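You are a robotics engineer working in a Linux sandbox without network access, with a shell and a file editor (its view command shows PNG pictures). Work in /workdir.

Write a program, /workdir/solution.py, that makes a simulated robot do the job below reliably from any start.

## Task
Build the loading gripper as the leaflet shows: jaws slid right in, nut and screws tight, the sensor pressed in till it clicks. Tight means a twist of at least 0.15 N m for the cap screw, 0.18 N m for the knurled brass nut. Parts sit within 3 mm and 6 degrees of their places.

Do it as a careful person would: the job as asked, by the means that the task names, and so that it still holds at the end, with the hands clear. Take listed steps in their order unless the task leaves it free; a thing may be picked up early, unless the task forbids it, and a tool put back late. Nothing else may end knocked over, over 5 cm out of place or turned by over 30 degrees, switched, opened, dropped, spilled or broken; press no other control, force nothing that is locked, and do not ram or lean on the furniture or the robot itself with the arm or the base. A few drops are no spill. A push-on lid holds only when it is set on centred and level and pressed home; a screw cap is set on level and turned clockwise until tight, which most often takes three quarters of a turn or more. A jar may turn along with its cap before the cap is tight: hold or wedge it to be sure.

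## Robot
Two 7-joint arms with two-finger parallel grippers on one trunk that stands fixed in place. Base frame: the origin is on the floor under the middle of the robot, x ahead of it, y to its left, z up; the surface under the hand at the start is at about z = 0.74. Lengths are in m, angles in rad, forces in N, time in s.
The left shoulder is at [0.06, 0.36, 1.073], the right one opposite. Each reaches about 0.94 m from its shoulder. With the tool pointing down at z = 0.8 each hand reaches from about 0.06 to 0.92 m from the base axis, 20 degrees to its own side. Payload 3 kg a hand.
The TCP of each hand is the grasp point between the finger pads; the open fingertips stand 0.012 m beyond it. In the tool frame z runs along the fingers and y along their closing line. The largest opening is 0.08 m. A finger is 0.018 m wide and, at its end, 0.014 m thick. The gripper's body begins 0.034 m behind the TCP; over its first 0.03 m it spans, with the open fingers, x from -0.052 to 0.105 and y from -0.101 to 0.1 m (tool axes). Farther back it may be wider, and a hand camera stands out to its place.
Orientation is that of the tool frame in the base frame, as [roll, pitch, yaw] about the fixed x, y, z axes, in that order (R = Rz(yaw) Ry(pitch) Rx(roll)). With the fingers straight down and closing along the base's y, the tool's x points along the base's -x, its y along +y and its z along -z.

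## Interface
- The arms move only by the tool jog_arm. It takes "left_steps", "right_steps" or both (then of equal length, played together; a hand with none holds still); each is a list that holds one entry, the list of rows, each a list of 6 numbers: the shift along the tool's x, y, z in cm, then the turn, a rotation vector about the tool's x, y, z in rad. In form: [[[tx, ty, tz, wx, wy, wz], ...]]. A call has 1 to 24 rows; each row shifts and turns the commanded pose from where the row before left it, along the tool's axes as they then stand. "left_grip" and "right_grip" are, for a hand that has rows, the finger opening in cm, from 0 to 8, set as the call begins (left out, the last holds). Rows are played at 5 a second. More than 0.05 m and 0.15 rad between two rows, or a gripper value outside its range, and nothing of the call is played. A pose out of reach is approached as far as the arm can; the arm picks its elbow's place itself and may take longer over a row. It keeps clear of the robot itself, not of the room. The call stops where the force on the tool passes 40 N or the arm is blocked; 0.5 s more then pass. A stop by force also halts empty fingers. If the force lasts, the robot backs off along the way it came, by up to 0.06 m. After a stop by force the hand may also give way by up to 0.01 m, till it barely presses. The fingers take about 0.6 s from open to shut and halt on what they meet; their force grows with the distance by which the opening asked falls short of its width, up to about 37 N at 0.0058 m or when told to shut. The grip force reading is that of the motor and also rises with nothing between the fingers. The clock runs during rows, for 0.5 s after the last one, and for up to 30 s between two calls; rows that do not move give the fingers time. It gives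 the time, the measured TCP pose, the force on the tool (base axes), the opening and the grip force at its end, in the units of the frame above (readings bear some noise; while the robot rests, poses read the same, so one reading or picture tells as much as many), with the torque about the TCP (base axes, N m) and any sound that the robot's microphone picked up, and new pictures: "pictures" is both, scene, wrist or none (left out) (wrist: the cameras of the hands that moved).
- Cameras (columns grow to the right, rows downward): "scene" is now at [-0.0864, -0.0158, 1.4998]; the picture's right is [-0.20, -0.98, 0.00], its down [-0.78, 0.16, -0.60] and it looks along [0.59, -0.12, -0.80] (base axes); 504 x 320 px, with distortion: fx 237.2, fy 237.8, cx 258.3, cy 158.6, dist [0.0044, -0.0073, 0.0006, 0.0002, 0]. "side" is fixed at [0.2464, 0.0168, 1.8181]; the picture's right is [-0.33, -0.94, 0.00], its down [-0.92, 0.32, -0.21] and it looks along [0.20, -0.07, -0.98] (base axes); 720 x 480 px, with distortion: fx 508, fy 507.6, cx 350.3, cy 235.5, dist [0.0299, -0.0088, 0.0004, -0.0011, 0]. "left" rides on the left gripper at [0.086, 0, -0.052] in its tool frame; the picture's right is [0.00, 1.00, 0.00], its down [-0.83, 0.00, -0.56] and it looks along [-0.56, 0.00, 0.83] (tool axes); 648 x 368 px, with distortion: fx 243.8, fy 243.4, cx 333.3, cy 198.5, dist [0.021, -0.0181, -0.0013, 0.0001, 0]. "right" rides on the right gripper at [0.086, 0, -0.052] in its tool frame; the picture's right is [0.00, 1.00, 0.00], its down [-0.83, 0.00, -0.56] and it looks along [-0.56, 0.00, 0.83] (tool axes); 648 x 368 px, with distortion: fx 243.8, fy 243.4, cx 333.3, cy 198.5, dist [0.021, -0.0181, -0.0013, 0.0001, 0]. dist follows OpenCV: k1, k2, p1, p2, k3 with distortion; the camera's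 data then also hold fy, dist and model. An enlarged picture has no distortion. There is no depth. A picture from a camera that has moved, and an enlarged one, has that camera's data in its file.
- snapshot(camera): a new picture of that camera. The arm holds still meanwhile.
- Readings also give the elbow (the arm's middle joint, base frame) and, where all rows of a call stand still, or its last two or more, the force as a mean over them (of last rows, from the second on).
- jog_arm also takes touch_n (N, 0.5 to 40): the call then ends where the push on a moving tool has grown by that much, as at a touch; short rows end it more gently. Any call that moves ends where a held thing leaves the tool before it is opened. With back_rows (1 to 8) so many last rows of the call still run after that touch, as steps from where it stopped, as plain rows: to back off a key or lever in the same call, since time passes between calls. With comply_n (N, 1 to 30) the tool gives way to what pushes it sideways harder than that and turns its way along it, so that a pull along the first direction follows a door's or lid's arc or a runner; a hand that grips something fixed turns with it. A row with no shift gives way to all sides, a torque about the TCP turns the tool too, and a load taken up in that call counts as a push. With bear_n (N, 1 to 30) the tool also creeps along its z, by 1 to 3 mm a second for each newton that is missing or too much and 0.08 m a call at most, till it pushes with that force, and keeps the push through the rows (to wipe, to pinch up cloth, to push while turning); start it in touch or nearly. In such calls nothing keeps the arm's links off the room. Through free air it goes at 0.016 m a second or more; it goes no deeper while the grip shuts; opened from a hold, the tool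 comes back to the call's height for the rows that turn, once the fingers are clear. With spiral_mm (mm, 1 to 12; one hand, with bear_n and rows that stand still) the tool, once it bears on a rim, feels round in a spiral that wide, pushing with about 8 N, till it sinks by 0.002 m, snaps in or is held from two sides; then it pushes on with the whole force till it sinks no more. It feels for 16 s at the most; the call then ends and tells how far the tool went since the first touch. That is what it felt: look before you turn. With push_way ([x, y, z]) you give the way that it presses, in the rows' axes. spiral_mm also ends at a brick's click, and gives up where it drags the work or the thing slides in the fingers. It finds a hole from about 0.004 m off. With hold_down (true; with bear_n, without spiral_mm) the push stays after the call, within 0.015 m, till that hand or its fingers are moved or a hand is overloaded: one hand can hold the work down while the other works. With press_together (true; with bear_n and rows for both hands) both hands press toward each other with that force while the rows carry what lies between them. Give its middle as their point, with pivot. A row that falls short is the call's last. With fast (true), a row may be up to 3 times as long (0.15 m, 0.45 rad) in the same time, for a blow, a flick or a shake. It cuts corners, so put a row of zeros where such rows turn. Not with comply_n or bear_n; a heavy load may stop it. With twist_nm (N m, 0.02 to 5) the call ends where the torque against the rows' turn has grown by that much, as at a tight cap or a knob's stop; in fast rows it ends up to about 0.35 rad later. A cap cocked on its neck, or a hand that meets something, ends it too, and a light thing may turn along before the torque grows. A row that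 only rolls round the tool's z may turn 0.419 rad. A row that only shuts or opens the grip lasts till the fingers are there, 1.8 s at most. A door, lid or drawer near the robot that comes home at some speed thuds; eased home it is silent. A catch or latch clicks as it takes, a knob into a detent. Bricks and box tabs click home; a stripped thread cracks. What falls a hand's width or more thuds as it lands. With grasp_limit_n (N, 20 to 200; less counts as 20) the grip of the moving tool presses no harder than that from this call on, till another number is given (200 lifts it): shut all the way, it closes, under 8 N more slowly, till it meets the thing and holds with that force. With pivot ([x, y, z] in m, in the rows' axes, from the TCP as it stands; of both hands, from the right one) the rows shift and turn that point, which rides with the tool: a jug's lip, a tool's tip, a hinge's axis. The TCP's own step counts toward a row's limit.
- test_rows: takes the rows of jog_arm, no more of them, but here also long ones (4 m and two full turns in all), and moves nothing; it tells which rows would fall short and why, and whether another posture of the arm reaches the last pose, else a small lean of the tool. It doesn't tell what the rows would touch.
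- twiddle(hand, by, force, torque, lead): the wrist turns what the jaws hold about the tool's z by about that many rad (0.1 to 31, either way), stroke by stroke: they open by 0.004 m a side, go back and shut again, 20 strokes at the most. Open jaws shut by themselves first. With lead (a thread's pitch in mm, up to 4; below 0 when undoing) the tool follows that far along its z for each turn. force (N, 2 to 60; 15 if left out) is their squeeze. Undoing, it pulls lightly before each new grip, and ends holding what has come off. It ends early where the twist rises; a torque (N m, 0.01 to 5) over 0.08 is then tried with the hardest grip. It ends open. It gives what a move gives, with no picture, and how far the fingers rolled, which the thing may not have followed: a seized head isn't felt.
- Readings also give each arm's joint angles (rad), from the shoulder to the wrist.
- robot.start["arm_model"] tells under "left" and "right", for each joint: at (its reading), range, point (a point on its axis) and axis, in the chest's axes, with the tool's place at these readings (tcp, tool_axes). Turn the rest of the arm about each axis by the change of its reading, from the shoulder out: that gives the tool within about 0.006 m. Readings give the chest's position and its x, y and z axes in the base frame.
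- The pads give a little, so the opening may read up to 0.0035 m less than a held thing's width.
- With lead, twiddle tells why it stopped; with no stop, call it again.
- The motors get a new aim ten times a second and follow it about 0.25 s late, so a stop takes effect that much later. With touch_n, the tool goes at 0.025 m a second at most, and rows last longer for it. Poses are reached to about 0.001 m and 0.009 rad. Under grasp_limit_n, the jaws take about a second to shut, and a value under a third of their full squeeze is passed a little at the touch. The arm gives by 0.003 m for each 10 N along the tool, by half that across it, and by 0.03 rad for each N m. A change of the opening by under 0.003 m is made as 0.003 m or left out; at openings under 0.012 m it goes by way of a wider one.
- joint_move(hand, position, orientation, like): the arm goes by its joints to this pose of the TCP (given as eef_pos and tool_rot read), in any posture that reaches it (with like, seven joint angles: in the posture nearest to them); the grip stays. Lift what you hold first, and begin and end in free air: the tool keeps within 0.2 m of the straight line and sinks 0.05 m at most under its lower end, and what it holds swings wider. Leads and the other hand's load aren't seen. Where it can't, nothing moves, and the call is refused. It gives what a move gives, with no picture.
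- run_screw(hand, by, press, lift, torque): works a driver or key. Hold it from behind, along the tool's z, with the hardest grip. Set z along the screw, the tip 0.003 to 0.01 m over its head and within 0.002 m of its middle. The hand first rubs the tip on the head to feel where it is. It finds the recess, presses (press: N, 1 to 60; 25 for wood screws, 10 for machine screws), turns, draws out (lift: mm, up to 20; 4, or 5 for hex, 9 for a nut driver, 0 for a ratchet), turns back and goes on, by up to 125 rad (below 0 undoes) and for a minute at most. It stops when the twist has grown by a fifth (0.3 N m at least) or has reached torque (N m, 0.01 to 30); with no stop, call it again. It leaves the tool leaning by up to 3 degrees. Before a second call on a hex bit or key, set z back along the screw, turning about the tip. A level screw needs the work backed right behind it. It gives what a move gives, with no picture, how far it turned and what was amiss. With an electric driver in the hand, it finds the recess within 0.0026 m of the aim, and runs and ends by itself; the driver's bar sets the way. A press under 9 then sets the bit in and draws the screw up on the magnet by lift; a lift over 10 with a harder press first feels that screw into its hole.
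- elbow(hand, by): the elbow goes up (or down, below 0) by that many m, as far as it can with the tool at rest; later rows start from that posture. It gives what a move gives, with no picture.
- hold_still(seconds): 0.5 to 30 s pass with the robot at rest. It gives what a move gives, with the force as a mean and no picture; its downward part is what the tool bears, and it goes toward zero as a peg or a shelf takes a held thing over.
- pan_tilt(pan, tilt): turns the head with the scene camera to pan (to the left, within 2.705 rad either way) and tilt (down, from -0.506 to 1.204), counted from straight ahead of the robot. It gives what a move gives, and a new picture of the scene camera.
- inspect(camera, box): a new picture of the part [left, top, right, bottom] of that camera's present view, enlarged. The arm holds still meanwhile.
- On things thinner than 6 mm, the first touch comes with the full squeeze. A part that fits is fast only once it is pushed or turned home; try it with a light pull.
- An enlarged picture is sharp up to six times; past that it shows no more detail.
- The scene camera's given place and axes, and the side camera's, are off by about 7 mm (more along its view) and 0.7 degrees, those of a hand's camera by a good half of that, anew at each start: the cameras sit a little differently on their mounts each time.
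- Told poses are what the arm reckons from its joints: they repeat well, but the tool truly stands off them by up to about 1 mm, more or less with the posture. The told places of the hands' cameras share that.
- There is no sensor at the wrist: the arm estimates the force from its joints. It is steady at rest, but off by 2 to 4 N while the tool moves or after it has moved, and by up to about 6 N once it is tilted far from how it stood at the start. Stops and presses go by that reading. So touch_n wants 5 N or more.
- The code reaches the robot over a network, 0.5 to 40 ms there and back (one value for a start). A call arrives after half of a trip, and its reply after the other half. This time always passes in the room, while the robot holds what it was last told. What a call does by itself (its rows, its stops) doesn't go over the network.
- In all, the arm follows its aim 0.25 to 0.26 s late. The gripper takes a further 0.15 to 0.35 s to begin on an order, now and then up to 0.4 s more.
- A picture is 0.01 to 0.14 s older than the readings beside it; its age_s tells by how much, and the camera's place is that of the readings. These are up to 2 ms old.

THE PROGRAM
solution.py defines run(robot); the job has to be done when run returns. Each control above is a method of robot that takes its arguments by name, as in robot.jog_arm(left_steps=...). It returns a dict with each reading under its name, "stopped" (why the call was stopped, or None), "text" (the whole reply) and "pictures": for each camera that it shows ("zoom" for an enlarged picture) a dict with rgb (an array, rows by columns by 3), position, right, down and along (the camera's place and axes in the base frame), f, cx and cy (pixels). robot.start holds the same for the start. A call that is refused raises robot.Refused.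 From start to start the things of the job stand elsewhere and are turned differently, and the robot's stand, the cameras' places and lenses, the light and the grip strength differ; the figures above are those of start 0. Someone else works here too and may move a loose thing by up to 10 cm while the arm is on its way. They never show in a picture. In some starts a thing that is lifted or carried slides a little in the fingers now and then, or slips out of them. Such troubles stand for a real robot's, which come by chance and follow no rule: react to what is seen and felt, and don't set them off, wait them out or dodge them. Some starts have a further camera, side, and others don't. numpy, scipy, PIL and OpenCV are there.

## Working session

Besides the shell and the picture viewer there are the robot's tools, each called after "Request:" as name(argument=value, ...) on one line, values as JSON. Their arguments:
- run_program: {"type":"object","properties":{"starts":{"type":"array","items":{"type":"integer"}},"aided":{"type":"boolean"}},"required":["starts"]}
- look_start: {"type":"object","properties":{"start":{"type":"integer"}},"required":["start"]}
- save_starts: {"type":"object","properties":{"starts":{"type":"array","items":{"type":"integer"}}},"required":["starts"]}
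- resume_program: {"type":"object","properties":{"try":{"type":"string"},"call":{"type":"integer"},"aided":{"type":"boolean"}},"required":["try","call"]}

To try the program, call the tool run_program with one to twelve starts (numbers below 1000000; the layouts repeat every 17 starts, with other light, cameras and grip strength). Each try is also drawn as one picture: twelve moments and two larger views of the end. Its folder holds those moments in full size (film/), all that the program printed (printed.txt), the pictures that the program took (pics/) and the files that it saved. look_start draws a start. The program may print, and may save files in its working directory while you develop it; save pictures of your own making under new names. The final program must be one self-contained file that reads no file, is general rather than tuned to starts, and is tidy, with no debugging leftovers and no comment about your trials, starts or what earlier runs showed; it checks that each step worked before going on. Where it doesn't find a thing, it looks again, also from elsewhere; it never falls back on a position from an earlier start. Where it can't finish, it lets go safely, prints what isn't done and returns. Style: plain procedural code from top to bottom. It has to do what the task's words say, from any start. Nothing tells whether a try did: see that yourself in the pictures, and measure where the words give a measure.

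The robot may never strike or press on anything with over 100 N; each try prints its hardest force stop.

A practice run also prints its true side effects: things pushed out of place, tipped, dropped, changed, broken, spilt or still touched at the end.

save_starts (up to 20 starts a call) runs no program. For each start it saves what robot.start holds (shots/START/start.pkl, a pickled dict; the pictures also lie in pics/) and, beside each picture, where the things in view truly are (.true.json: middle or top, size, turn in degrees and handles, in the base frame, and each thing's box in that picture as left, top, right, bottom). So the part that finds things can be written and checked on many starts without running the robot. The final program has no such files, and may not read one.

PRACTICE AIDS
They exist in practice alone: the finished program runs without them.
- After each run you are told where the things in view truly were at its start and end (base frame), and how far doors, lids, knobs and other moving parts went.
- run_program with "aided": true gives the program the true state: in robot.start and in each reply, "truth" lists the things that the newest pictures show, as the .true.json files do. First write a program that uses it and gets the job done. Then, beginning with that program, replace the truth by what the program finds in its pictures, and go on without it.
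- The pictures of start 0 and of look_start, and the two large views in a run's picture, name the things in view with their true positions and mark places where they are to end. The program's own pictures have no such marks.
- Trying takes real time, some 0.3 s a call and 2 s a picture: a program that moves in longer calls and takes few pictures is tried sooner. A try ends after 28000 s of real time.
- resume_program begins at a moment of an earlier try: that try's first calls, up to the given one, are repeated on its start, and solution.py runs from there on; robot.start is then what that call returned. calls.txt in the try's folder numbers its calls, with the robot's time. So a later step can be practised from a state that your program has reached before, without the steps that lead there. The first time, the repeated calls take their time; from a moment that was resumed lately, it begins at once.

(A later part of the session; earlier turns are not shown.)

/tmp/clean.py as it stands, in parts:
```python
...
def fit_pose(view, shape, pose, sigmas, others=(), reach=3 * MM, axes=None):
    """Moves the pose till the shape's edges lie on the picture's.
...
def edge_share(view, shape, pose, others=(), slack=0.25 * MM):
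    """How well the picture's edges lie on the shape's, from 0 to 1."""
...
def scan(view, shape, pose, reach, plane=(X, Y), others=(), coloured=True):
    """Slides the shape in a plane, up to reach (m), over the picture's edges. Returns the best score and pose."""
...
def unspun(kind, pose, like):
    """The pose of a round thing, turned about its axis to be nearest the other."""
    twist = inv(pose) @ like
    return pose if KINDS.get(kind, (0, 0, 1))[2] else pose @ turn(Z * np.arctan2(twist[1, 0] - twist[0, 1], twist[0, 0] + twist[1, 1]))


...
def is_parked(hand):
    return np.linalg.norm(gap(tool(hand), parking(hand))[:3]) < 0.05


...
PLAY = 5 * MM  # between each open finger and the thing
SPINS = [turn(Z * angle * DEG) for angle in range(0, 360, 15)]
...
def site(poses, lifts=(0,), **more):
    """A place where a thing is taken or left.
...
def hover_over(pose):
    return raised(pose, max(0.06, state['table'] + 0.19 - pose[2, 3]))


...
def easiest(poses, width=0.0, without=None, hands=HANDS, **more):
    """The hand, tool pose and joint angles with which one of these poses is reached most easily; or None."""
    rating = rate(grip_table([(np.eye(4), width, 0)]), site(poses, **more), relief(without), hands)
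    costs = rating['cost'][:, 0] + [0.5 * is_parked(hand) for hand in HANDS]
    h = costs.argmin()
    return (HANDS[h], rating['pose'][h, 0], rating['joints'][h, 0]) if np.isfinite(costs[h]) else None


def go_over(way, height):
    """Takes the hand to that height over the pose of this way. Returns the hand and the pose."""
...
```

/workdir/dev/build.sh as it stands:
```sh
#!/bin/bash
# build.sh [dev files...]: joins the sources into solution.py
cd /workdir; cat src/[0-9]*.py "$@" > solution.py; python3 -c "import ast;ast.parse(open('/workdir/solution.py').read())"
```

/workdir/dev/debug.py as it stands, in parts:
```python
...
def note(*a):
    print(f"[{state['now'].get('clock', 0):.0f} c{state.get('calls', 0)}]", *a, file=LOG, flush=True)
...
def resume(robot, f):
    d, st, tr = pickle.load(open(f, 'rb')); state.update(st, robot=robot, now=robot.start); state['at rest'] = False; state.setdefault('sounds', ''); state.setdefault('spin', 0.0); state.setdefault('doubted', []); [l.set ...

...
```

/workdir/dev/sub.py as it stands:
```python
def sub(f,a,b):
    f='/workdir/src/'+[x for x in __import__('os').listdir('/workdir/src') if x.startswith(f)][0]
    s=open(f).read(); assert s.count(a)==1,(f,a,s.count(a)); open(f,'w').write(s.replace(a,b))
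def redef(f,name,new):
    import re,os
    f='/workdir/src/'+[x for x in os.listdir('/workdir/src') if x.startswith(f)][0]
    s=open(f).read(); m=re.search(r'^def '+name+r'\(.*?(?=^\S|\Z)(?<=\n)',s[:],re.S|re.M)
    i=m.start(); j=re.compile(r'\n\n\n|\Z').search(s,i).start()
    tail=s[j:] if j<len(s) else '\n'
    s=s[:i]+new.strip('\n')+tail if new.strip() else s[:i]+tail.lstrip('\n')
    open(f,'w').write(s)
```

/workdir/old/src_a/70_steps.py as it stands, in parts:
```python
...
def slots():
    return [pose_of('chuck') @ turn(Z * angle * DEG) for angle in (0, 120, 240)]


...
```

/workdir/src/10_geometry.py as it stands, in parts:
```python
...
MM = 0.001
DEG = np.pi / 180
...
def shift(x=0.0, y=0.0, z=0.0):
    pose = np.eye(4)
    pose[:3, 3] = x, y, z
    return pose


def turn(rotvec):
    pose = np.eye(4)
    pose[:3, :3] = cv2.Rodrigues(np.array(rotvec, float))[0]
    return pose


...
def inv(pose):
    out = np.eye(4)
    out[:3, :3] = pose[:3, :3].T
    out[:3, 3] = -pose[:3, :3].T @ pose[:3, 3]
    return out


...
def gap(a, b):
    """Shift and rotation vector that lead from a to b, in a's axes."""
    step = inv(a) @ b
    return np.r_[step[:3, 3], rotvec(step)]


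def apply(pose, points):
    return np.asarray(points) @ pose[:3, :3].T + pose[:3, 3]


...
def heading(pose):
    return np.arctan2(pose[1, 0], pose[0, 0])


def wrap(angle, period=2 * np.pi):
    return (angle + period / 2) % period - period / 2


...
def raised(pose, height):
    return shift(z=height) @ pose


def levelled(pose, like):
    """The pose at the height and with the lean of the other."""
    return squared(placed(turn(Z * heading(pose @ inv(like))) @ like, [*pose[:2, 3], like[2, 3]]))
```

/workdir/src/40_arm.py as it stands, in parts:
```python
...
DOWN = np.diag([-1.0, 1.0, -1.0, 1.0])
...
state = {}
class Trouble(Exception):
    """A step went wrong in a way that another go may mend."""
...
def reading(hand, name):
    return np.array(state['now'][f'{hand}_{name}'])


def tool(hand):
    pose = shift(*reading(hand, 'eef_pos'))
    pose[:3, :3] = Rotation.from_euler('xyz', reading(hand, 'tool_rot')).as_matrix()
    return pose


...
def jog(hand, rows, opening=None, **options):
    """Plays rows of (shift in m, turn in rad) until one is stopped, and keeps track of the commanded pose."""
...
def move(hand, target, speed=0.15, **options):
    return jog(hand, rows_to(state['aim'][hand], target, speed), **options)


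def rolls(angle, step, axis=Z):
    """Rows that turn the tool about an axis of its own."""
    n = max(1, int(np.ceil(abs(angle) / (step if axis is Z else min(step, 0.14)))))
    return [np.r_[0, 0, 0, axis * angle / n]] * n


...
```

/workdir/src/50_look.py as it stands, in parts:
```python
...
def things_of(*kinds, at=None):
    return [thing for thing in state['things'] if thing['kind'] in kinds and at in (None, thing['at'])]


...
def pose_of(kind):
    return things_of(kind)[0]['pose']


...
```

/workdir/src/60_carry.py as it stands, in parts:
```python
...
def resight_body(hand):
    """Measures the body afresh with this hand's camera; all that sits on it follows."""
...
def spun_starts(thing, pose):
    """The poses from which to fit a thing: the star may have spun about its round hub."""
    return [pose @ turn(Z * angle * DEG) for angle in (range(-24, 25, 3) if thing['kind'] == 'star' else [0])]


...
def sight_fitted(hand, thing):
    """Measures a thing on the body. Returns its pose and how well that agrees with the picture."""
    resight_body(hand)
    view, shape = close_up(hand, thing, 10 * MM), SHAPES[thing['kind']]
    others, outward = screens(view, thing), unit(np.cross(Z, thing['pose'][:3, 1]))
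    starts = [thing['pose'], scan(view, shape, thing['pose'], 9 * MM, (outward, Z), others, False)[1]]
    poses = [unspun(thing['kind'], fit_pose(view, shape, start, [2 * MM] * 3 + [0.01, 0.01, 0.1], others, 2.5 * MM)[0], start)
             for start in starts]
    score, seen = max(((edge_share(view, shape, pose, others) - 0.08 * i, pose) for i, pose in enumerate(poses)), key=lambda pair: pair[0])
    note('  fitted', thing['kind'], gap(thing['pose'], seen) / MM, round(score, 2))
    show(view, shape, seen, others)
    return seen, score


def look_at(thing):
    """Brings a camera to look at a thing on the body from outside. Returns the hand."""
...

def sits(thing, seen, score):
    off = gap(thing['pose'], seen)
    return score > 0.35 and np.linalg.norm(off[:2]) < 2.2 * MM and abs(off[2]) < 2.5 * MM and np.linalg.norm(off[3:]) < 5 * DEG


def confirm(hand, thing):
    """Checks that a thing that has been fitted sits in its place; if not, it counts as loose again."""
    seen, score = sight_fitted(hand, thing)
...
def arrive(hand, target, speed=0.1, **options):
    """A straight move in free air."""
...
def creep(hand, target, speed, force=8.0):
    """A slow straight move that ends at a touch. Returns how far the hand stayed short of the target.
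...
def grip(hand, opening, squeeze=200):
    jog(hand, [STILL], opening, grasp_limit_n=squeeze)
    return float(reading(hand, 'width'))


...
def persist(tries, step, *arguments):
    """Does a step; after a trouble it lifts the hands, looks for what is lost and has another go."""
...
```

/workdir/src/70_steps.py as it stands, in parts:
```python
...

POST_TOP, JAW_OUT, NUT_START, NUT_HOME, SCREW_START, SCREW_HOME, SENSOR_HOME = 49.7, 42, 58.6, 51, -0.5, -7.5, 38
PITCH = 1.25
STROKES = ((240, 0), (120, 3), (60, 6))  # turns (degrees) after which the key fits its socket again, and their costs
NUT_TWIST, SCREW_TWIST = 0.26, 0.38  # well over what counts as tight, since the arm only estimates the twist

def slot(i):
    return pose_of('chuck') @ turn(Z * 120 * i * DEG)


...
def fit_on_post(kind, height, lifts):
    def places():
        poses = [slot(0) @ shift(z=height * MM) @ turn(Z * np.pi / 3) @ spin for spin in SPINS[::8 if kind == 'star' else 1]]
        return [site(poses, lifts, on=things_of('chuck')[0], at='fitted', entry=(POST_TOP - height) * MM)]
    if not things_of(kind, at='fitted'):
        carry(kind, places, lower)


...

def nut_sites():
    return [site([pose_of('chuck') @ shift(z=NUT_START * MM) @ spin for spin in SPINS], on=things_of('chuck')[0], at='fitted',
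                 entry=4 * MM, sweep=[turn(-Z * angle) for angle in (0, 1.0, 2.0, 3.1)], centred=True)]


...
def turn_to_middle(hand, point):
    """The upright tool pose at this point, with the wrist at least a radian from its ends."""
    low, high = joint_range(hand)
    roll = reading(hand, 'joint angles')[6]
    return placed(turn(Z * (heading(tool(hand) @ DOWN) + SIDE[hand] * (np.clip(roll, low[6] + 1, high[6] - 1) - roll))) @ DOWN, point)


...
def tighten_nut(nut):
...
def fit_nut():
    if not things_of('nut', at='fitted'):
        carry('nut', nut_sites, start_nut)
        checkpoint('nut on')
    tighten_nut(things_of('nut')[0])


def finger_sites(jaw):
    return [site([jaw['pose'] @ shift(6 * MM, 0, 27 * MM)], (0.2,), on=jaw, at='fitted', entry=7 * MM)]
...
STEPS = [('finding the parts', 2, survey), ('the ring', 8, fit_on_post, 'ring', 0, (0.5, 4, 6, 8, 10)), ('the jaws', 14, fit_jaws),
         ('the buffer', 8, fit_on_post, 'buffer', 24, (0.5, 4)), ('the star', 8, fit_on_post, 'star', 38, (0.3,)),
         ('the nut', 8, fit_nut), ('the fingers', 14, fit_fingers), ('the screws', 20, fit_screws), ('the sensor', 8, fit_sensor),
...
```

View /workdir/v/a.png

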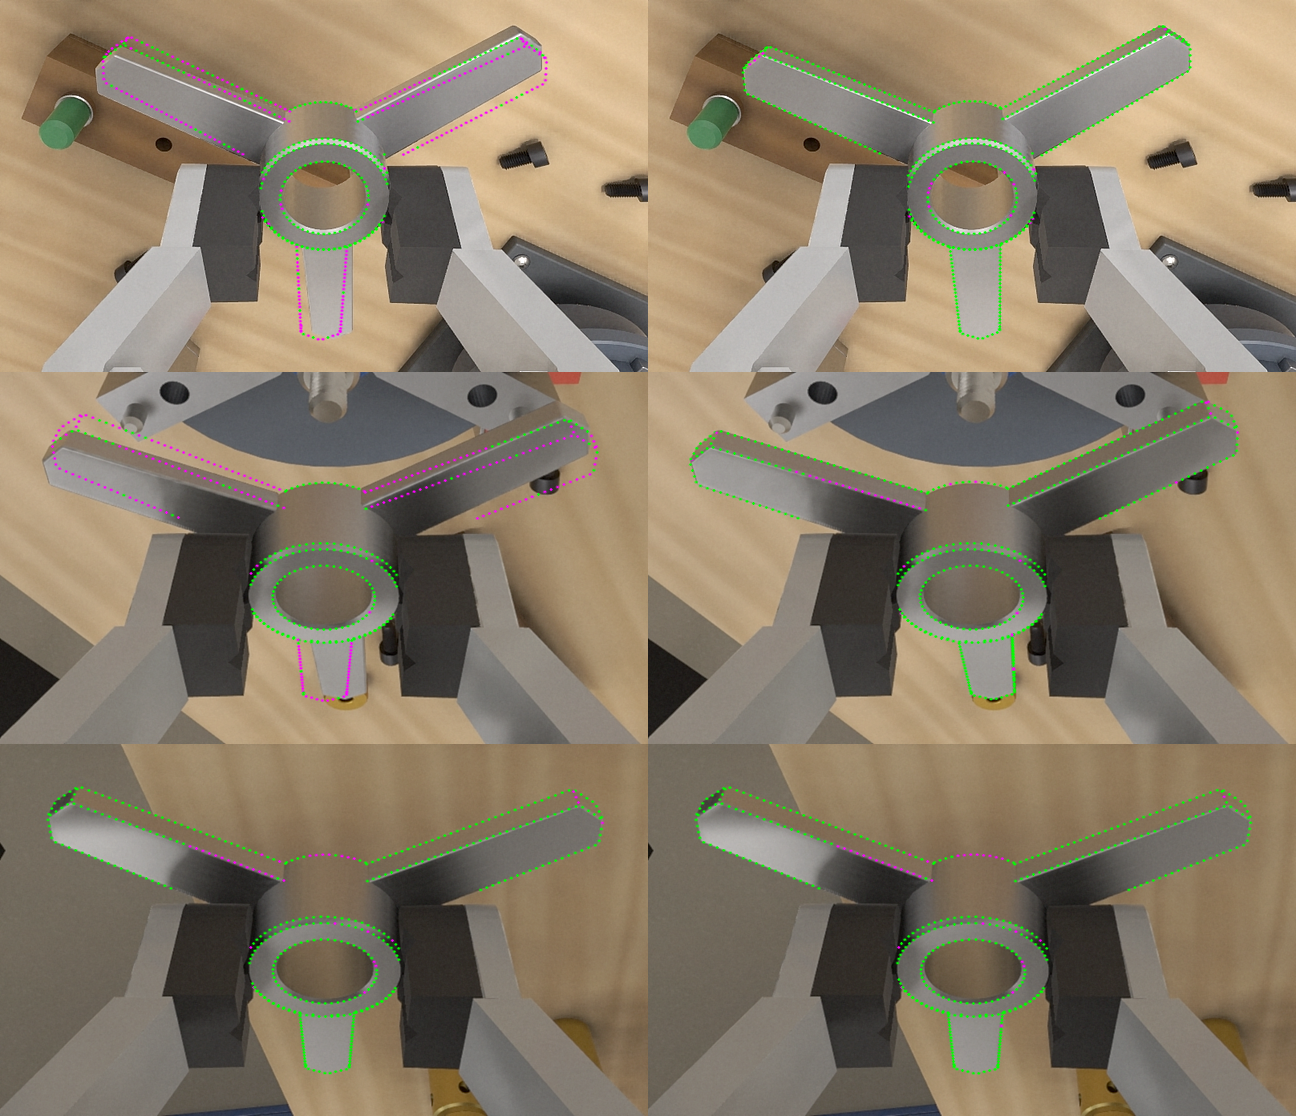

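```bash
cd /workdir && cat > /tmp/ed.py <<'EOF'
exec(open('dev/sub.py').read())
sub('60',"""    starts = [thing['pose'], scan(view, shape, thing['pose'], 9 * MM, (outward, Z), others, False)[1]]
    poses = [unspun(thing['kind'], fit_pose(view, shape, start, [2 * MM] * 3 + [0.01, 0.01, 0.1], others, 2.5 * MM)[0], start)
             for start in starts]
    score, seen = max(((edge_share(view, shape, pose, others) - 0.08 * i, pose) for i, pose in enumerate(poses)), key=lambda pair: pair[0])
""","""    starts = [scan(view, shape, thing['pose'], 9 * MM, (outward, Z), others, False)[1]] + spun_starts(thing, thing['pose'])
    poses = [unspun(thing['kind'], fit_pose(view, shape, start, [2 * MM] * 3 + [0.01, 0.01, 0.1], others, 2.5 * MM)[0], start)
             for start in starts]
    score, seen = max(((edge_share(view, shape, pose, others) - 0.08 * (i == 0), pose) for i, pose in enumerate(poses)),
                      key=lambda pair: pair[0])
""")
redef('60','sits','''
def sits(thing, seen, score):
    """Whether the thing was seen in its place; the star's turn about the post is seen to apart."""
    off = gap(thing['pose'], seen)
    turned = np.linalg.norm(off[3:5] if thing['kind'] == 'star' else off[3:])
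    return score > 0.35 and np.linalg.norm(off[:2]) < 2.2 * MM and abs(off[2]) < 2.5 * MM and turned < 5 * DEG
''')
sub('70',"""POST_TOP, JAW_OUT, NUT_START""","""POST_TOP, STAR_HOME, JAW_OUT, NUT_START""")
sub('70',"= 49.7, 42, 58.6,","= 49.7, 38, 42, 58.6,")
sub('70',"PITCH = 1.25\n","PITCH = 1.25\nSTAR_LEAD = 1.5 * DEG  # the nut drags the star round a little as it gets tight\n")
sub('70',"""turn(Z * np.pi / 3) @ spin for spin in SPINS[::8 if kind == 'star' else 1]]
        return [site(poses,""","""turn(Z * (60 * DEG + STAR_LEAD)) @ spin for spin in SPINS[::8 if kind == 'star' else 1]]
        return [site(poses,""")
sub('70','''def nut_sites():''','''def true_star(least, most):
    """Sees to it that the star's arms stand that far ahead of the middles between the slots. Returns whether it had to be turned.

    The fingers turn it by shutting on one arm at the place where that arm belongs."""
    star = things_of('star')[0]
    for count in range(4):
        seen, score = sight_fitted(look_at(star), star)
        if not sits(star, seen, score):
            raise Trouble('the star is not to be seen in its place')
        star['pose'] = levelled(seen, star['pose'])
        ahead = wrap(heading(inv(slot(0)) @ seen) - 60 * DEG, 120 * DEG)
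        note('star ahead', ahead / DEG)
        if least < ahead < most:
            return count > 0
        width = 0.01 + 0.09 * abs(ahead - STAR_LEAD)
        poses = [slot(i) @ turn(Z * (60 * DEG + STAR_LEAD)) @ shift(34 * MM, 0, (STAR_HOME + 11) * MM) @ spin @ DOWN
                 for i in range(3) for spin in SPINS[::12]]
        hand, pose = go_over(easiest(poses, width, star), 0.05)
        before = pose_of('chuck')
        pose = resight_body(hand) @ inv(before) @ pose
        arrive(hand, raised(pose, 0.012), 0.05, opening=width + 2 * PLAY)
        if creep(hand, pose, 0.01) > 2 * MM:
            raise Trouble('the fingers came down on the star')
        grip(hand, 0, 20)
        say('  pinch', hand, state['now'])
        grip(hand, width + 2 * PLAY)
        move(hand, hover_over(pose), 0.1)
    raise Trouble('the star does not stay turned as it should')


def fit_star():
    fit_on_post('star', STAR_HOME, (0.3,))
    true_star(STAR_LEAD - 1.5 * DEG, STAR_LEAD + 1.5 * DEG)


def nut_sites():''')
sub('70',"""    tighten_nut(things_of('nut')[0])
""","""    tighten_nut(things_of('nut')[0])
    if true_star(-4 * DEG, 4 * DEG):
        raise Trouble('the star had turned along, so the nut has to be tried again')
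""")
sub('70',"('the star', 8, fit_on_post, 'star', 38, (0.3,)),","('the star', 8, fit_star),")
EOF
python3 /tmp/ed.py; cat dev/e40.py; grep CHECKPOINT runs/045_start22/log.txt | head -12; ls runs/045_start22/*.pkl | grep -v '/s0\|/s1'
```

```text
logged_call = call
def call(name, **a):
    r = logged_call(name, **a)
    if name in ('jog_arm', 'joint_move'):
        s = state['robot'].snapshot(camera='scene')
        note('   truth', name, tool('right')[:3, 3], reading('right', 'joint angles'), [(t['name'], t['centre']) for t in s.get('truth', []) if 'key' in t['name']])
    return r
def run(robot):
    resume(robot, '/workdir/runs/037_start3/checking_the_jaws.pkl'); state['calls'] = 982
    try: persist(1, return_key)
    except Trouble as t: print(t)
[62 c48] CHECKPOINT finding the parts
[123 c76] CHECKPOINT the ring
[157 c106] CHECKPOINT jaw0
[210 c150] CHECKPOINT jaw1
[287 c202] CHECKPOINT jaw2
[287 c202] CHECKPOINT the jaws
[352 c253] CHECKPOINT the buffer
[382 c281] CHECKPOINT the star
[454 c332] CHECKPOINT nut on
[622 c353] CHECKPOINT the nut
[652 c381] CHECKPOINT finger0
[681 c410] CHECKPOINT finger1
runs/045_start22/checking_the_jaws.pkl
runs/045_start22/finding_the_parts.pkl
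runs/045_start22/finger0.pkl
runs/045_start22/finger1.pkl
runs/045_start22/finger2.pkl
runs/045_start22/jaw0.pkl
runs/045_start22/jaw1.pkl
runs/045_start22/jaw2.pkl
runs/045_start22/look171.pkl
runs/045_start22/look223.pkl
runs/045_start22/look301.pkl
runs/045_start22/look520.pkl
runs/045_start22/look877.pkl
runs/045_start22/look900.pkl
runs/045_start22/nut_on.pkl
runs/045_start22/putting_the_key_back.pkl
runs/045_start22/screw0.pkl
runs/045_start22/screw1.pkl
runs/045_start22/screw2.pkl
runs/045_start22/sensor_in.pkl
runs/045_start22/survey.pkl
runs/045_start22/the_buffer.pkl
runs/045_start22/the_fingers.pkl
runs/045_start22/the_jaws.pkl
runs/045_start22/the_nut.pkl
runs/045_start22/the_ring.pkl
runs/045_start22/the_screws.pkl
runs/045_start22/the_sensor.pkl
runs/045_start22/the_star.pkl
runs/045_start22/tight0.pkl
runs/045_start22/tight1.pkl
runs/045_start22/tight2.pkl
```

```bash
cd /workdir && cat > /tmp/ed.py <<'EOF'
exec(open('dev/sub.py').read())
sub('70',"""        before = pose_of('chuck')
        pose = resight_body(hand) @ inv(before) @ pose
""","""        local = inv(pose_of('chuck')) @ pose
        resight_body(hand)
        pose = pose_of('chuck') @ local
""")
EOF
python3 /tmp/ed.py; cat > dev/e47.py <<'EOF'

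def run(robot):
    global STAR_LEAD
    resume(robot, '/workdir/runs/045_start22/the_star.pkl'); state['calls'] = 281
    STAR_LEAD = -12 * DEG; persist(2, true_star, -13.5 * DEG, -10.5 * DEG)
    STAR_LEAD = 1.5 * DEG; persist(3, fit_star)
    persist(8, fit_nut)
    note('MISSET')
    STAR_LEAD = -6 * DEG; persist(2, true_star, -7.5 * DEG, -4.5 * DEG)
    STAR_LEAD = 1.5 * DEG; persist(8, fit_nut)
    persist(3, leave)
EOF
dev/build.sh dev/debug.py dev/e47.py
```

```text
(no output)
```

Request:
resume_program(try="045_start22", call=281)

```text
start 22: the program ran to its end; ended at 980 s after 272 calls; force stops 0; side effects: none; picture: runs/047_start22/film.png
truly, at the start (base frame, m): base jaw middle [0.516, 0.146, 0.757], turned -11.0 degrees; gripper finger middle [0.6, 0.119, 0.765], turned -161.0 degrees; base jaw middle [0.559, 0.23, 0.757], turned 167.0 degrees; gripper finger middle [0.389, 0.344, 0.765], turned 172.0 degrees; base jaw middle [0.485, 0.367, 0.757], turned -144.0 degrees; gripper finger middle [0.557, 0.332, 0.765], turned -109.0 degrees; bronze ring middle [0.418, 0.139, 0.752], turned -71.0 degrees; blue buffer middle [0.615, 0.055, 0.747], turned 1.0 degrees; pusher star middle [0.41, -0.128, 0.747], turned 26.0 degrees; cap screw middle [0.498, -0.161, 0.745], turned 126.0 degrees; cap screw middle [0.613, -0.138, 0.745], turned 55.0 degrees; cap screw middle [0.402, -0.396, 0.745], turned 25.0 degrees; knurled brass nut middle [0.295, -0.232, 0.746], turned 130.0 degrees; green sensor middle [0.527, -0.451, 0.749], turned -61.0 degrees; cross-handled hex key middle [0.579, -0.313, 0.798], turned -83.0 degrees; key stand middle [0.579, -0.313, 0.76], turned -83.0 degrees
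truly, at the end (base frame, m): base jaw middle [0.531, -0.056, 0.813], turned -60.0 degrees; gripper finger middle [0.6, 0.119, 0.765], turned -161.0 degrees; base jaw middle [0.531, 0.016, 0.813], turned 60.0 degrees; gripper finger middle [0.389, 0.344, 0.765], turned 172.0 degrees; base jaw middle [0.468, -0.02, 0.813], turned -180.0 degrees; gripper finger middle [0.557, 0.332, 0.765], turned -109.0 degrees; bronze ring middle [0.51, -0.02, 0.808], turned -81.0 degrees; blue buffer middle [0.51, -0.02, 0.827], turned -91.0 degrees; pusher star middle [0.506, -0.011, 0.84], turned 27.0 degrees; cap screw middle [0.498, -0.161, 0.745], turned 126.0 degrees; cap screw middle [0.613, -0.138, 0.745], turned 55.0 degrees; cap screw middle [0.402, -0.396, 0.745], turned 25.0 degrees; knurled brass nut middle [0.51, -0.02, 0.853], turned -142.0 degrees; green sensor middle [0.527, -0.451, 0.749], turned -61.0 degrees; cross-handled hex key middle [0.579, -0.313, 0.798], turned -83.0 degrees; screw rack middle [0.46, -0.29, 0.754], turned -90.0 degrees
Trouble: the star does not stay turned as it should.
Trouble: the star had turned along, so the nut has to be tried again.
Trouble: the star had turned along, so the nut has to be tried again.
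```

```bash
cd /workdir && cut -c1-260 $(ls -d runs/047*)/log.txt | grep -v '  body\|arrive'
```

```text
[385 c285]   fitted star [-0.008  0.262  0.385  0.194 -5.492  2.913] 0.89
[385 c285] star ahead 0.49326874692355144
[392 c290]   creep [ 0.448  0.051 -0.065  4.226 -2.241 -1.255] [-1.2  0.   0. ] 
[394 c291]   pinch [498.8  12.9 845.2] -72 lean 0.3 F [-1.  0.  0.] T [0.15 0.04 0.  ] w 0.0088 19.0 []
[400 c298]   fitted star [   0.459   -0.127    0.334    0.065   -1.416 -211.24 ] 0.87
[400 c298] star ahead -11.609396365469708
[403 c302]   fitted star [-0.005 -0.03   0.272 -0.007 -2.887  0.579] 0.86
[403 c302] star ahead -11.575952579778711
[410 c307]   creep [-0.091  0.025  0.512 -2.161 -0.555 -1.462] [-1.1  0.2  0.8] 
[413 c308]   pinch [493.3 -49.7 845.8] -119 lean 0.1 F [-1.4 -0.6  2.9] T [0.14 0.06 0.11] w 0.0088 18.1 []
[419 c315]   fitted star [ -0.582   0.001   0.395  -0.063  -4.823 227.889] 0.87
[419 c315] star ahead 1.481525753594974
[419 c315] clearing nut right 2.02 2.02 [ 0.294 -0.231  0.746] 0.026000000000000002 30 1282
[430 c319]   sight nut [-0.147  0.023  0.051 -0.005 -0.08   0.   ] 0.99
[433 c322]   sight nut [ 0.023  0.143  0.021 -0.912 -0.316 -0.   ] 0.88
[434 c324]   creep [-0.393  0.055 -0.069 -0.253 -0.146 -0.388] [-1.4 -0.9  0.3] 
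[436 c325]   creep [-0.511  0.091 -0.138 -0.253 -0.146 -0.388] [ 0.1 -2.   0.1] 
[437 c326]   grip 25.7 27.9 [ 0.2 -2.   0.1]
[442 c328] put down nut [ 0.38  -0.175  0.756] [-0.078 -0.494 -0.866] [-0.  0.  1.]
[446 c329]   creep [ 0.599  0.278  0.814  0.467  1.596 -3.574] [ 0.5 -1.2 -0.1] 
[453 c336] closer nut [ 0.38  -0.179  0.746] [('table', False, 0.74, 0.99)]
[453 c336] found nut [ 0.38  -0.179  0.746] 0 0.99
[453 c336] plan nut left to fitted 0.82 [ 0.38  -0.179  0.746] tilts [0, 0] grip [ 0.   0.  13.5]
[460 c341]   sight nut [ 0.051  1.311 -0.004  0.067  0.611 -0.   ] 0.94
[463 c344]   sight nut [-0.029  0.091 -0.27   2.183 -0.386 -0.   ] 0.93
[465 c346]   creep [-0.125 -0.236  0.191  2.408  2.116  0.828] [-1.4 -0.7  2.1] 
[466 c347]   creep [-0.203 -0.527  0.79   2.408  2.116  0.828] [-0.9  0.2  1.4] 
[467 c348]   grip 24.400000000000002 27.8 [-0.8  1.   1.3]
[471 c351]   held [-0.482  0.072 -0.84  -0.026 -2.807 -0.   ] 0.97 24.400000000000002
[474 c355]   held [ 0.202  0.019 -0.113 -0.275  2.44  -0.001] 0.98 24.400000000000002
[477 c357]   creep [-0.146 -0.583 -0.271  2.079 -4.013  2.665] [-1.3 -0.4  1.7] 
[479 c358]   nut on [-0.529 -0.024 -0.071  2.082  2.014  2.665] [-4.2  1.4  7.3]
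[484 c359]   nut turned [    0.506    -0.333    -0.567     6.594    -0.83  -3081.328] [-3.7 -0.4  5.8]
[488 c365]   fitted nut [ 0.504 -0.08   0.221 -0.247 -5.673 -0.   ] 0.91
[488 c365] CHECKPOINT nut on
[496 c370]   creep [ 0.144 -0.322 -0.756 -3.593 -0.    -0.   ] [-1.2  0.3  1.2] 
[561 c371]   twiddle [509.7 -19.5 864.4] -80 lean 0.7 F [-1.  -0.6  0.5] T [ 0.11 -0.14  0.09] w 0.0386 0.0 ['fingers rolled: 18.675', 'strokes: 7']
[562 c372]   creep [-0.102 -0.294 -0.342  0.407 -2.    -0.   ] [-0.9 -0.1  0.5] 
[624 c373]   twiddle [509.7 -19.6 861.8] -81 lean 0.5 F [-1.4  0.8  0.1] T [-0.08 -0.31 -0.03] w 0.0386 0.1 ['fingers rolled: 15.708', 'strokes: 6']
[625 c374]   creep [-0.125 -0.192 -0.717 -3.593 -3.     0.005] [-1.9  0.8 -0.3] 
[647 c375] STOP twiddle the twist at the wrist rose to the torque asked for
[647 c375]   twiddle [509.8 -20.  859. ] 76 lean 0.2 F [-1.3  0.2  0. ] T [-0.09 -0.25  0.04] w 0.0386 0.0 ['fingers rolled: 0.192', 'strokes: 2', 'stopped: the twist at the wrist rose to the torque asked for']
[653 c379]   twist 0.44999999999999996 [-0.9 -0.3 -0.3]
[656 c384]   fitted nut [ 0.384 -0.167  0.06  -4.12  -3.906  0.   ] 0.9
[660 c388]   fitted star [ -1.043  -0.521   0.247  -5.34    4.345 -36.706] 0.81
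[660 c388] star ahead -0.621932872808788
[660 c388] MISSET
[662 c392]   fitted star [ 0.032 -0.052  0.373 -6.071  3.252 -0.006] 0.81
[662 c392] star ahead -0.6221271800506284
[669 c397]   creep [-0.252 -0.242 -0.085  0.719 -4.621 -2.962] [ 0.  -0.1  1. ] 
[671 c398]   pinch [494.   11.  843.9] 115 lean 0.1 F [-5.9 -0.4  1.5] T [-0.16 -0.09  0.14] w 0.0095 18.0 []
[678 c405]   fitted star [ -0.083   0.034   0.394  -5.764   3.658 -40.262] 0.78
[678 c405] star ahead -2.928718299007129
[684 c410]   creep [-0.634 -0.207 -0.74   1.524  0.38  -1.367] [-1.6 -1.5  1. ] 
[686 c411]   pinch [494.4  11.5 843.7] 115 lean 0.2 F [-4.1 -0.1  1.2] T [ 0.05 -0.2   0.01] w 0.0091 18.3 []
[692 c418]   fitted star [  0.061   0.088   0.349  -6.619   3.394 -17.914] 0.81
[692 c418] star ahead -3.9549699291946996
[698 c423]   creep [-0.128  0.426  0.011 -0.476  2.38   1.597] [-1.4 -0.7  1.4] 
[700 c424]   pinch [494.9  11.5 844.5] 114 lean 0.1 F [-2.5 -1.1  1.1] T [ 0.21 -0.19  0.06] w 0.0091 18.2 []
[706 c431]   fitted star [-0.118 -0.122  0.41  -6.731  3.736 -5.942] 0.81
[706 c431] star ahead -4.295138805946029
[713 c436]   creep [ 0.312 -0.148  0.57   2.713  4.379 -3.111] [-0.7  0.1  1.2] 
[714 c437]   pinch [495.4  11.2 845.1] 114 lean 0.1 F [-2.7 -1.8  1.2] T [ 0.01 -0.13  0.12] w 0.0091 18.3 []
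[717 c439] TROUBLE the star does not stay turned as it should 
[720 c444]   fitted star [ 0.027  0.065  0.314 -4.823  2.925 -8.714] 0.79
[720 c444] star ahead -4.793748291056533
[726 c449]   creep [-0.89   0.018 -0.305  3.593  0.    -0.   ] [-0.7 -0.1  1.4] 
[740 c450] STOP twiddle the twist at the wrist rose to the torque asked for
[740 c450]   twiddle [510.  -18.8 859.9] 60 lean 0.1 F [-1.1  0.7 -0.6] T [-0.1  -0.13 -0.06] w 0.0406 0.0 ['fingers rolled: 0.384', 'strokes: 2', 'stopped: the twist at the wrist rose to the torque asked for']
[746 c454]   twist 0.16999999999999998 [-1.   0.6 -1.2]
[746 c455]   creep [ 0.301 -0.023  0.296 -2.593 -3.     0.004] [-1.   0.6 -1.3] 
[760 c456] STOP twiddle the twist at the wrist rose to the torque asked for
[760 c456]   twiddle [510.3 -19.5 860.1] 16 lean 0.1 F [-2.   0.1  0.9] T [-0.1  -0.4  -0.07] w 0.0416 0.0 ['fingers rolled: 0.367', 'strokes: 2', 'stopped: the twist at the wrist rose to the torque asked for']
[766 c460]   twist 0.17 [-1.3  0.7  0. ]
[767 c461]   creep [ 0.087 -0.319  0.196 -1.593 -4.     0.003] [-1.3  0.7  0.1] 
[803 c462] STOP twiddle the twist at the wrist rose to the torque asked for
[803 c462]   twiddle [509.1 -19.7 860.8] 12 lean 0.6 F [-0.9  0.6 -0.7] T [-0.1  -0.23 -0.02] w 0.0406 0.0 ['fingers rolled: 3.787', 'strokes: 4', 'stopped: the twist at the wrist rose to the torque asked for']
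[808 c466]   twist 0.20999999999999996 [-1.7  1.  -0.1]
[812 c471]   fitted nut [ 0.237 -0.348  0.019 -3.517 -4.071 -0.   ] 0.98
[816 c475]   fitted star [  0.006   0.053   0.298  -4.958   2.364 -39.767] 0.81
[816 c475] star ahead -7.072085174104714
[823 c480]   creep [-0.496 -0.236  0.183 -0.79   4.504  1.188] [-0.7  0.3  0.8] 
[825 c481]   pinch [493.7  11.7 844.7] 121 lean 0.1 F [ 3.3  4.1 -0.3] T [ 0.   -0.29 -0.34] w 0.0097 18.1 []
[832 c488]   fitted star [ 0.065 -0.074  0.395 -6.527  2.506 69.675] 0.8
[832 c488] star ahead -3.0799856420343668
[832 c488] TROUBLE the star had turned along, so the nut has to be tried again 
[837 c493]   creep [-0.212  0.017  0.008 -5.593 -2.     0.006] [-1.   1.1  0.4] 
[853 c494] STOP twiddle the twist at the wrist rose to the torque asked for
[853 c494]   twiddle [509.6 -19.6 859.9] 11 lean 0.2 F [-1.   0.3 -0.6] T [ 0.11 -0.17 -0.06] w 0.0411 0.0 ['fingers rolled: 1.1', 'strokes: 3', 'stopped: the twist at the wrist rose to the torque asked for']
[858 c498]   twist 0.19 [-1.  -0.5 -0.3]
[859 c499]   creep [-0.014 -0.188  0.209 -1.593 -4.     0.003] [-0.9 -0.5 -0.3] 
[872 c500] STOP twiddle the twist at the wrist rose to the torque asked for
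[872 c500]   twiddle [510.1 -19.7 859.9] -30 lean 0.2 F [-0.5  0.5 -1.1] T [-0.04 -0.1   0.01] w 0.0406 0.1 ['fingers rolled: 0.314', 'strokes: 2', 'stopped: the twist at the wrist rose to the torque asked for']
[878 c504]   twist 0.27 [-0.3 -0.2 -0.2]
[882 c509]   fitted nut [-0.313 -0.478  0.237 -7.426  3.518 -0.   ] 0.91
[887 c513]   fitted star [  0.012  -0.022   0.329  -6.298   2.571 -21.88 ] 0.8
[887 c513] star ahead -4.33318777591385
[894 c518]   creep [ 0.104 -0.042 -0.183  0.389  2.505  1.524] [-1.8  0.1  1.3] 
[895 c519]   pinch [493.5  10.9 844.3] 121 lean 0.2 F [1.6 1.  0.1] T [ 0.04 -0.4  -0.26] w 0.0094 18.4 []
[902 c526]   fitted star [-0.013 -0.029  0.362 -6.571  3.876 43.163] 0.81
[902 c526] star ahead -1.8599454612376636
[902 c526] TROUBLE the star had turned along, so the nut has to be tried again 
[908 c531]   creep [ 0.054  0.009  0.505  5.593 -3.    -0.008] [0.2 1.  1.1] 
[945 c532] STOP twiddle the twist at the wrist rose to the torque asked for
[945 c532]   twiddle [509.5 -19.9 860.4] 82 lean 0.1 F [-1.9  0.8  0. ] T [-0.11 -0.28  0.08] w 0.0413 0.0 ['fingers rolled: 3.054', 'strokes: 6', 'stopped: the twist at the wrist rose to the torque asked for']
[951 c536]   twist 0.13 [-1.6  1.  -0.3]
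[952 c537]   creep [ 0.103  0.071 -0.496 -1.593 -2.     0.002] [-1.5  1.  -0.3] 
[963 c538] STOP twiddle the twist at the wrist rose to the torque asked for
[963 c538]   twiddle [510.2 -18.9 859.4] 60 lean 0.1 F [-1.1  0.2  0.6] T [ 0.   -0.18 -0.13] w 0.0386 0.1 ['fingers rolled: 0.017', 'strokes: 2', 'stopped: the twist at the wrist rose to the torque asked for']
[969 c542]   twist 0.19999999999999998 [-1.6  0.8  0.4]
[972 c547]   fitted nut [ 0.422 -0.178  0.083 -0.577 -6.034 -0.   ] 0.9
[976 c551]   fitted star [  0.08    0.035   0.294  -4.46    3.667 -23.498] 0.79
[976 c551] star ahead -3.2058057710519674
```

```bash
cd /workdir && cat > /tmp/ed.py <<'EOF'
exec(open('dev/sub.py').read())
sub('70',"STAR_LEAD = 1.5 * DEG","STAR_LEAD = 2 * DEG")
sub('70',"true_star(-4 * DEG, 4 * DEG)","true_star(-4.5 * DEG, 4.5 * DEG)")
EOF
python3 /tmp/ed.py; grep 'CHECKPOINT the nut' runs/041_start14/log.txt; cat > dev/e48.py <<'EOF'

def truth_of(name):
    s = state['robot'].snapshot(camera='left' if not is_parked('left') else 'right')
    return [(t['centre'], t.get('turn'), {k: v for k, v in t.items() if k not in ('centre', 'box', 'name', 'size')}) for t in s.get('truth', []) if name in t['name']]
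def run(robot):
    resume(robot, '/workdir/runs/041_start14/the_nut.pkl'); state['calls'] = 349
    nut = things_of('nut')[0]
    poses = [shift(*nut['pose'][:2, 3], nut['pose'][2, 3] + 13.5 * MM) @ spin @ DOWN for spin in SPINS]
    hand, pose = go_over(easiest(poses, 26.6 * MM, nut), 0.05)
    resight_body(hand)
    arrive(hand, turn_to_middle(hand, apply(pose_of('chuck'), Z * (NUT_HOME + 13.5 + 15) * MM)), 0.04, opening=0.038)
    arrive(hand, turn_to_middle(hand, apply(pose_of('chuck'), Z * (NUT_HOME + 13.5) * MM)), 0.02)
    for a in (-0.06, -0.06, 0.06, 0.06, 0.06, -0.06): 
        jog(hand, rolls(a, 0.03)); note('free', a, reading(hand, 'torque'))
    note(truth_of('nut'), truth_of('star'))
    grip(hand, 0); note('grip', reading(hand, 'grip_force'), reading(hand, 'torque'))
    for k in range(14):
        jog(hand, rolls(-0.03, 0.03)); note('undo', k, round(heading(tool(hand)) / DEG, 1), reading(hand, 'torque'), [t[2] for t in truth_of('nut') + truth_of('star')])
    grip(hand, 0.038); note('open', reading(hand, 'torque'))
    grip(hand, 0); note('grip', reading(hand, 'grip_force'), reading(hand, 'torque'))
    for k in range(26):
        jog(hand, rolls(0.03, 0.03)); note('do', k, round(heading(tool(hand)) / DEG, 1), reading(hand, 'torque'), [t[2] for t in truth_of('nut') + truth_of('star')])
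    grip(hand, 0.038); note('open', reading(hand, 'torque'))
EOF
dev/build.sh dev/debug.py dev/e48.py
```

```text
[641 c350] CHECKPOINT the nut
```

Request:
resume_program(try="041_start14", call=349, aided=true)

```text
start 14: the program ran to its end; ended at 689 s after 137 calls; force stops 0; side effects: none; picture: runs/048_start14/film.png
truly, at the start (base frame, m): base jaw middle [0.679, 0.237, 0.757], turned 152.0 degrees; gripper finger middle [0.703, 0.123, 0.765], turned 79.0 degrees; base jaw middle [0.64, 0.338, 0.757], turned -52.0 degrees; gripper finger middle [0.725, 0.181, 0.765], turned -2.0 degrees; base jaw middle [0.749, 0.345, 0.757], turned -51.0 degrees; gripper finger middle [0.447, 0.091, 0.765], turned -141.0 degrees; bronze ring middle [0.545, 0.219, 0.752], turned -79.0 degrees; blue buffer middle [0.438, 0.263, 0.747], turned 5.0 degrees; pusher star middle [0.454, -0.004, 0.747], turned 31.0 degrees; cap screw middle [0.599, -0.071, 0.745], turned -140.0 degrees; cap screw middle [0.406, -0.105, 0.745], turned 151.0 degrees; cap screw middle [0.495, -0.104, 0.745], turned -129.0 degrees; knurled brass nut middle [0.459, -0.197, 0.746], turned 48.0 degrees; green sensor middle [0.668, -0.307, 0.749], turned 35.0 degrees; cross-handled hex key middle [0.712, -0.098, 0.798], turned -57.0 degrees; screw rack middle [0.56, -0.19, 0.754], turned -90.0 degrees
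truly, at the end (base frame, m): base jaw middle [0.63, 0.044, 0.813], turned -60.0 degrees; gripper finger middle [0.703, 0.123, 0.765], turned 79.0 degrees; base jaw middle [0.631, 0.116, 0.813], turned 60.0 degrees; gripper finger middle [0.725, 0.181, 0.765], turned -2.0 degrees; base jaw middle [0.568, 0.08, 0.813], turned 180.0 degrees; gripper finger middle [0.447, 0.091, 0.765], turned -141.0 degrees; bronze ring middle [0.61, 0.08, 0.808], turned -102.0 degrees; blue buffer middle [0.61, 0.08, 0.827], turned -14.0 degrees; pusher star middle [0.606, 0.089, 0.84], turned 27.0 degrees; cap screw middle [0.599, -0.071, 0.745], turned -140.0 degrees; cap screw middle [0.406, -0.105, 0.745], turned 151.0 degrees; cap screw middle [0.495, -0.104, 0.745], turned -129.0 degrees; knurled brass nut middle [0.61, 0.08, 0.853], turned 91.0 degrees; green sensor middle [0.668, -0.307, 0.749], turned 35.0 degrees; cross-handled hex key middle [0.712, -0.098, 0.798], turned -57.0 degrees; key stand middle [0.712, -0.098, 0.76], turned -57.0 degrees
```

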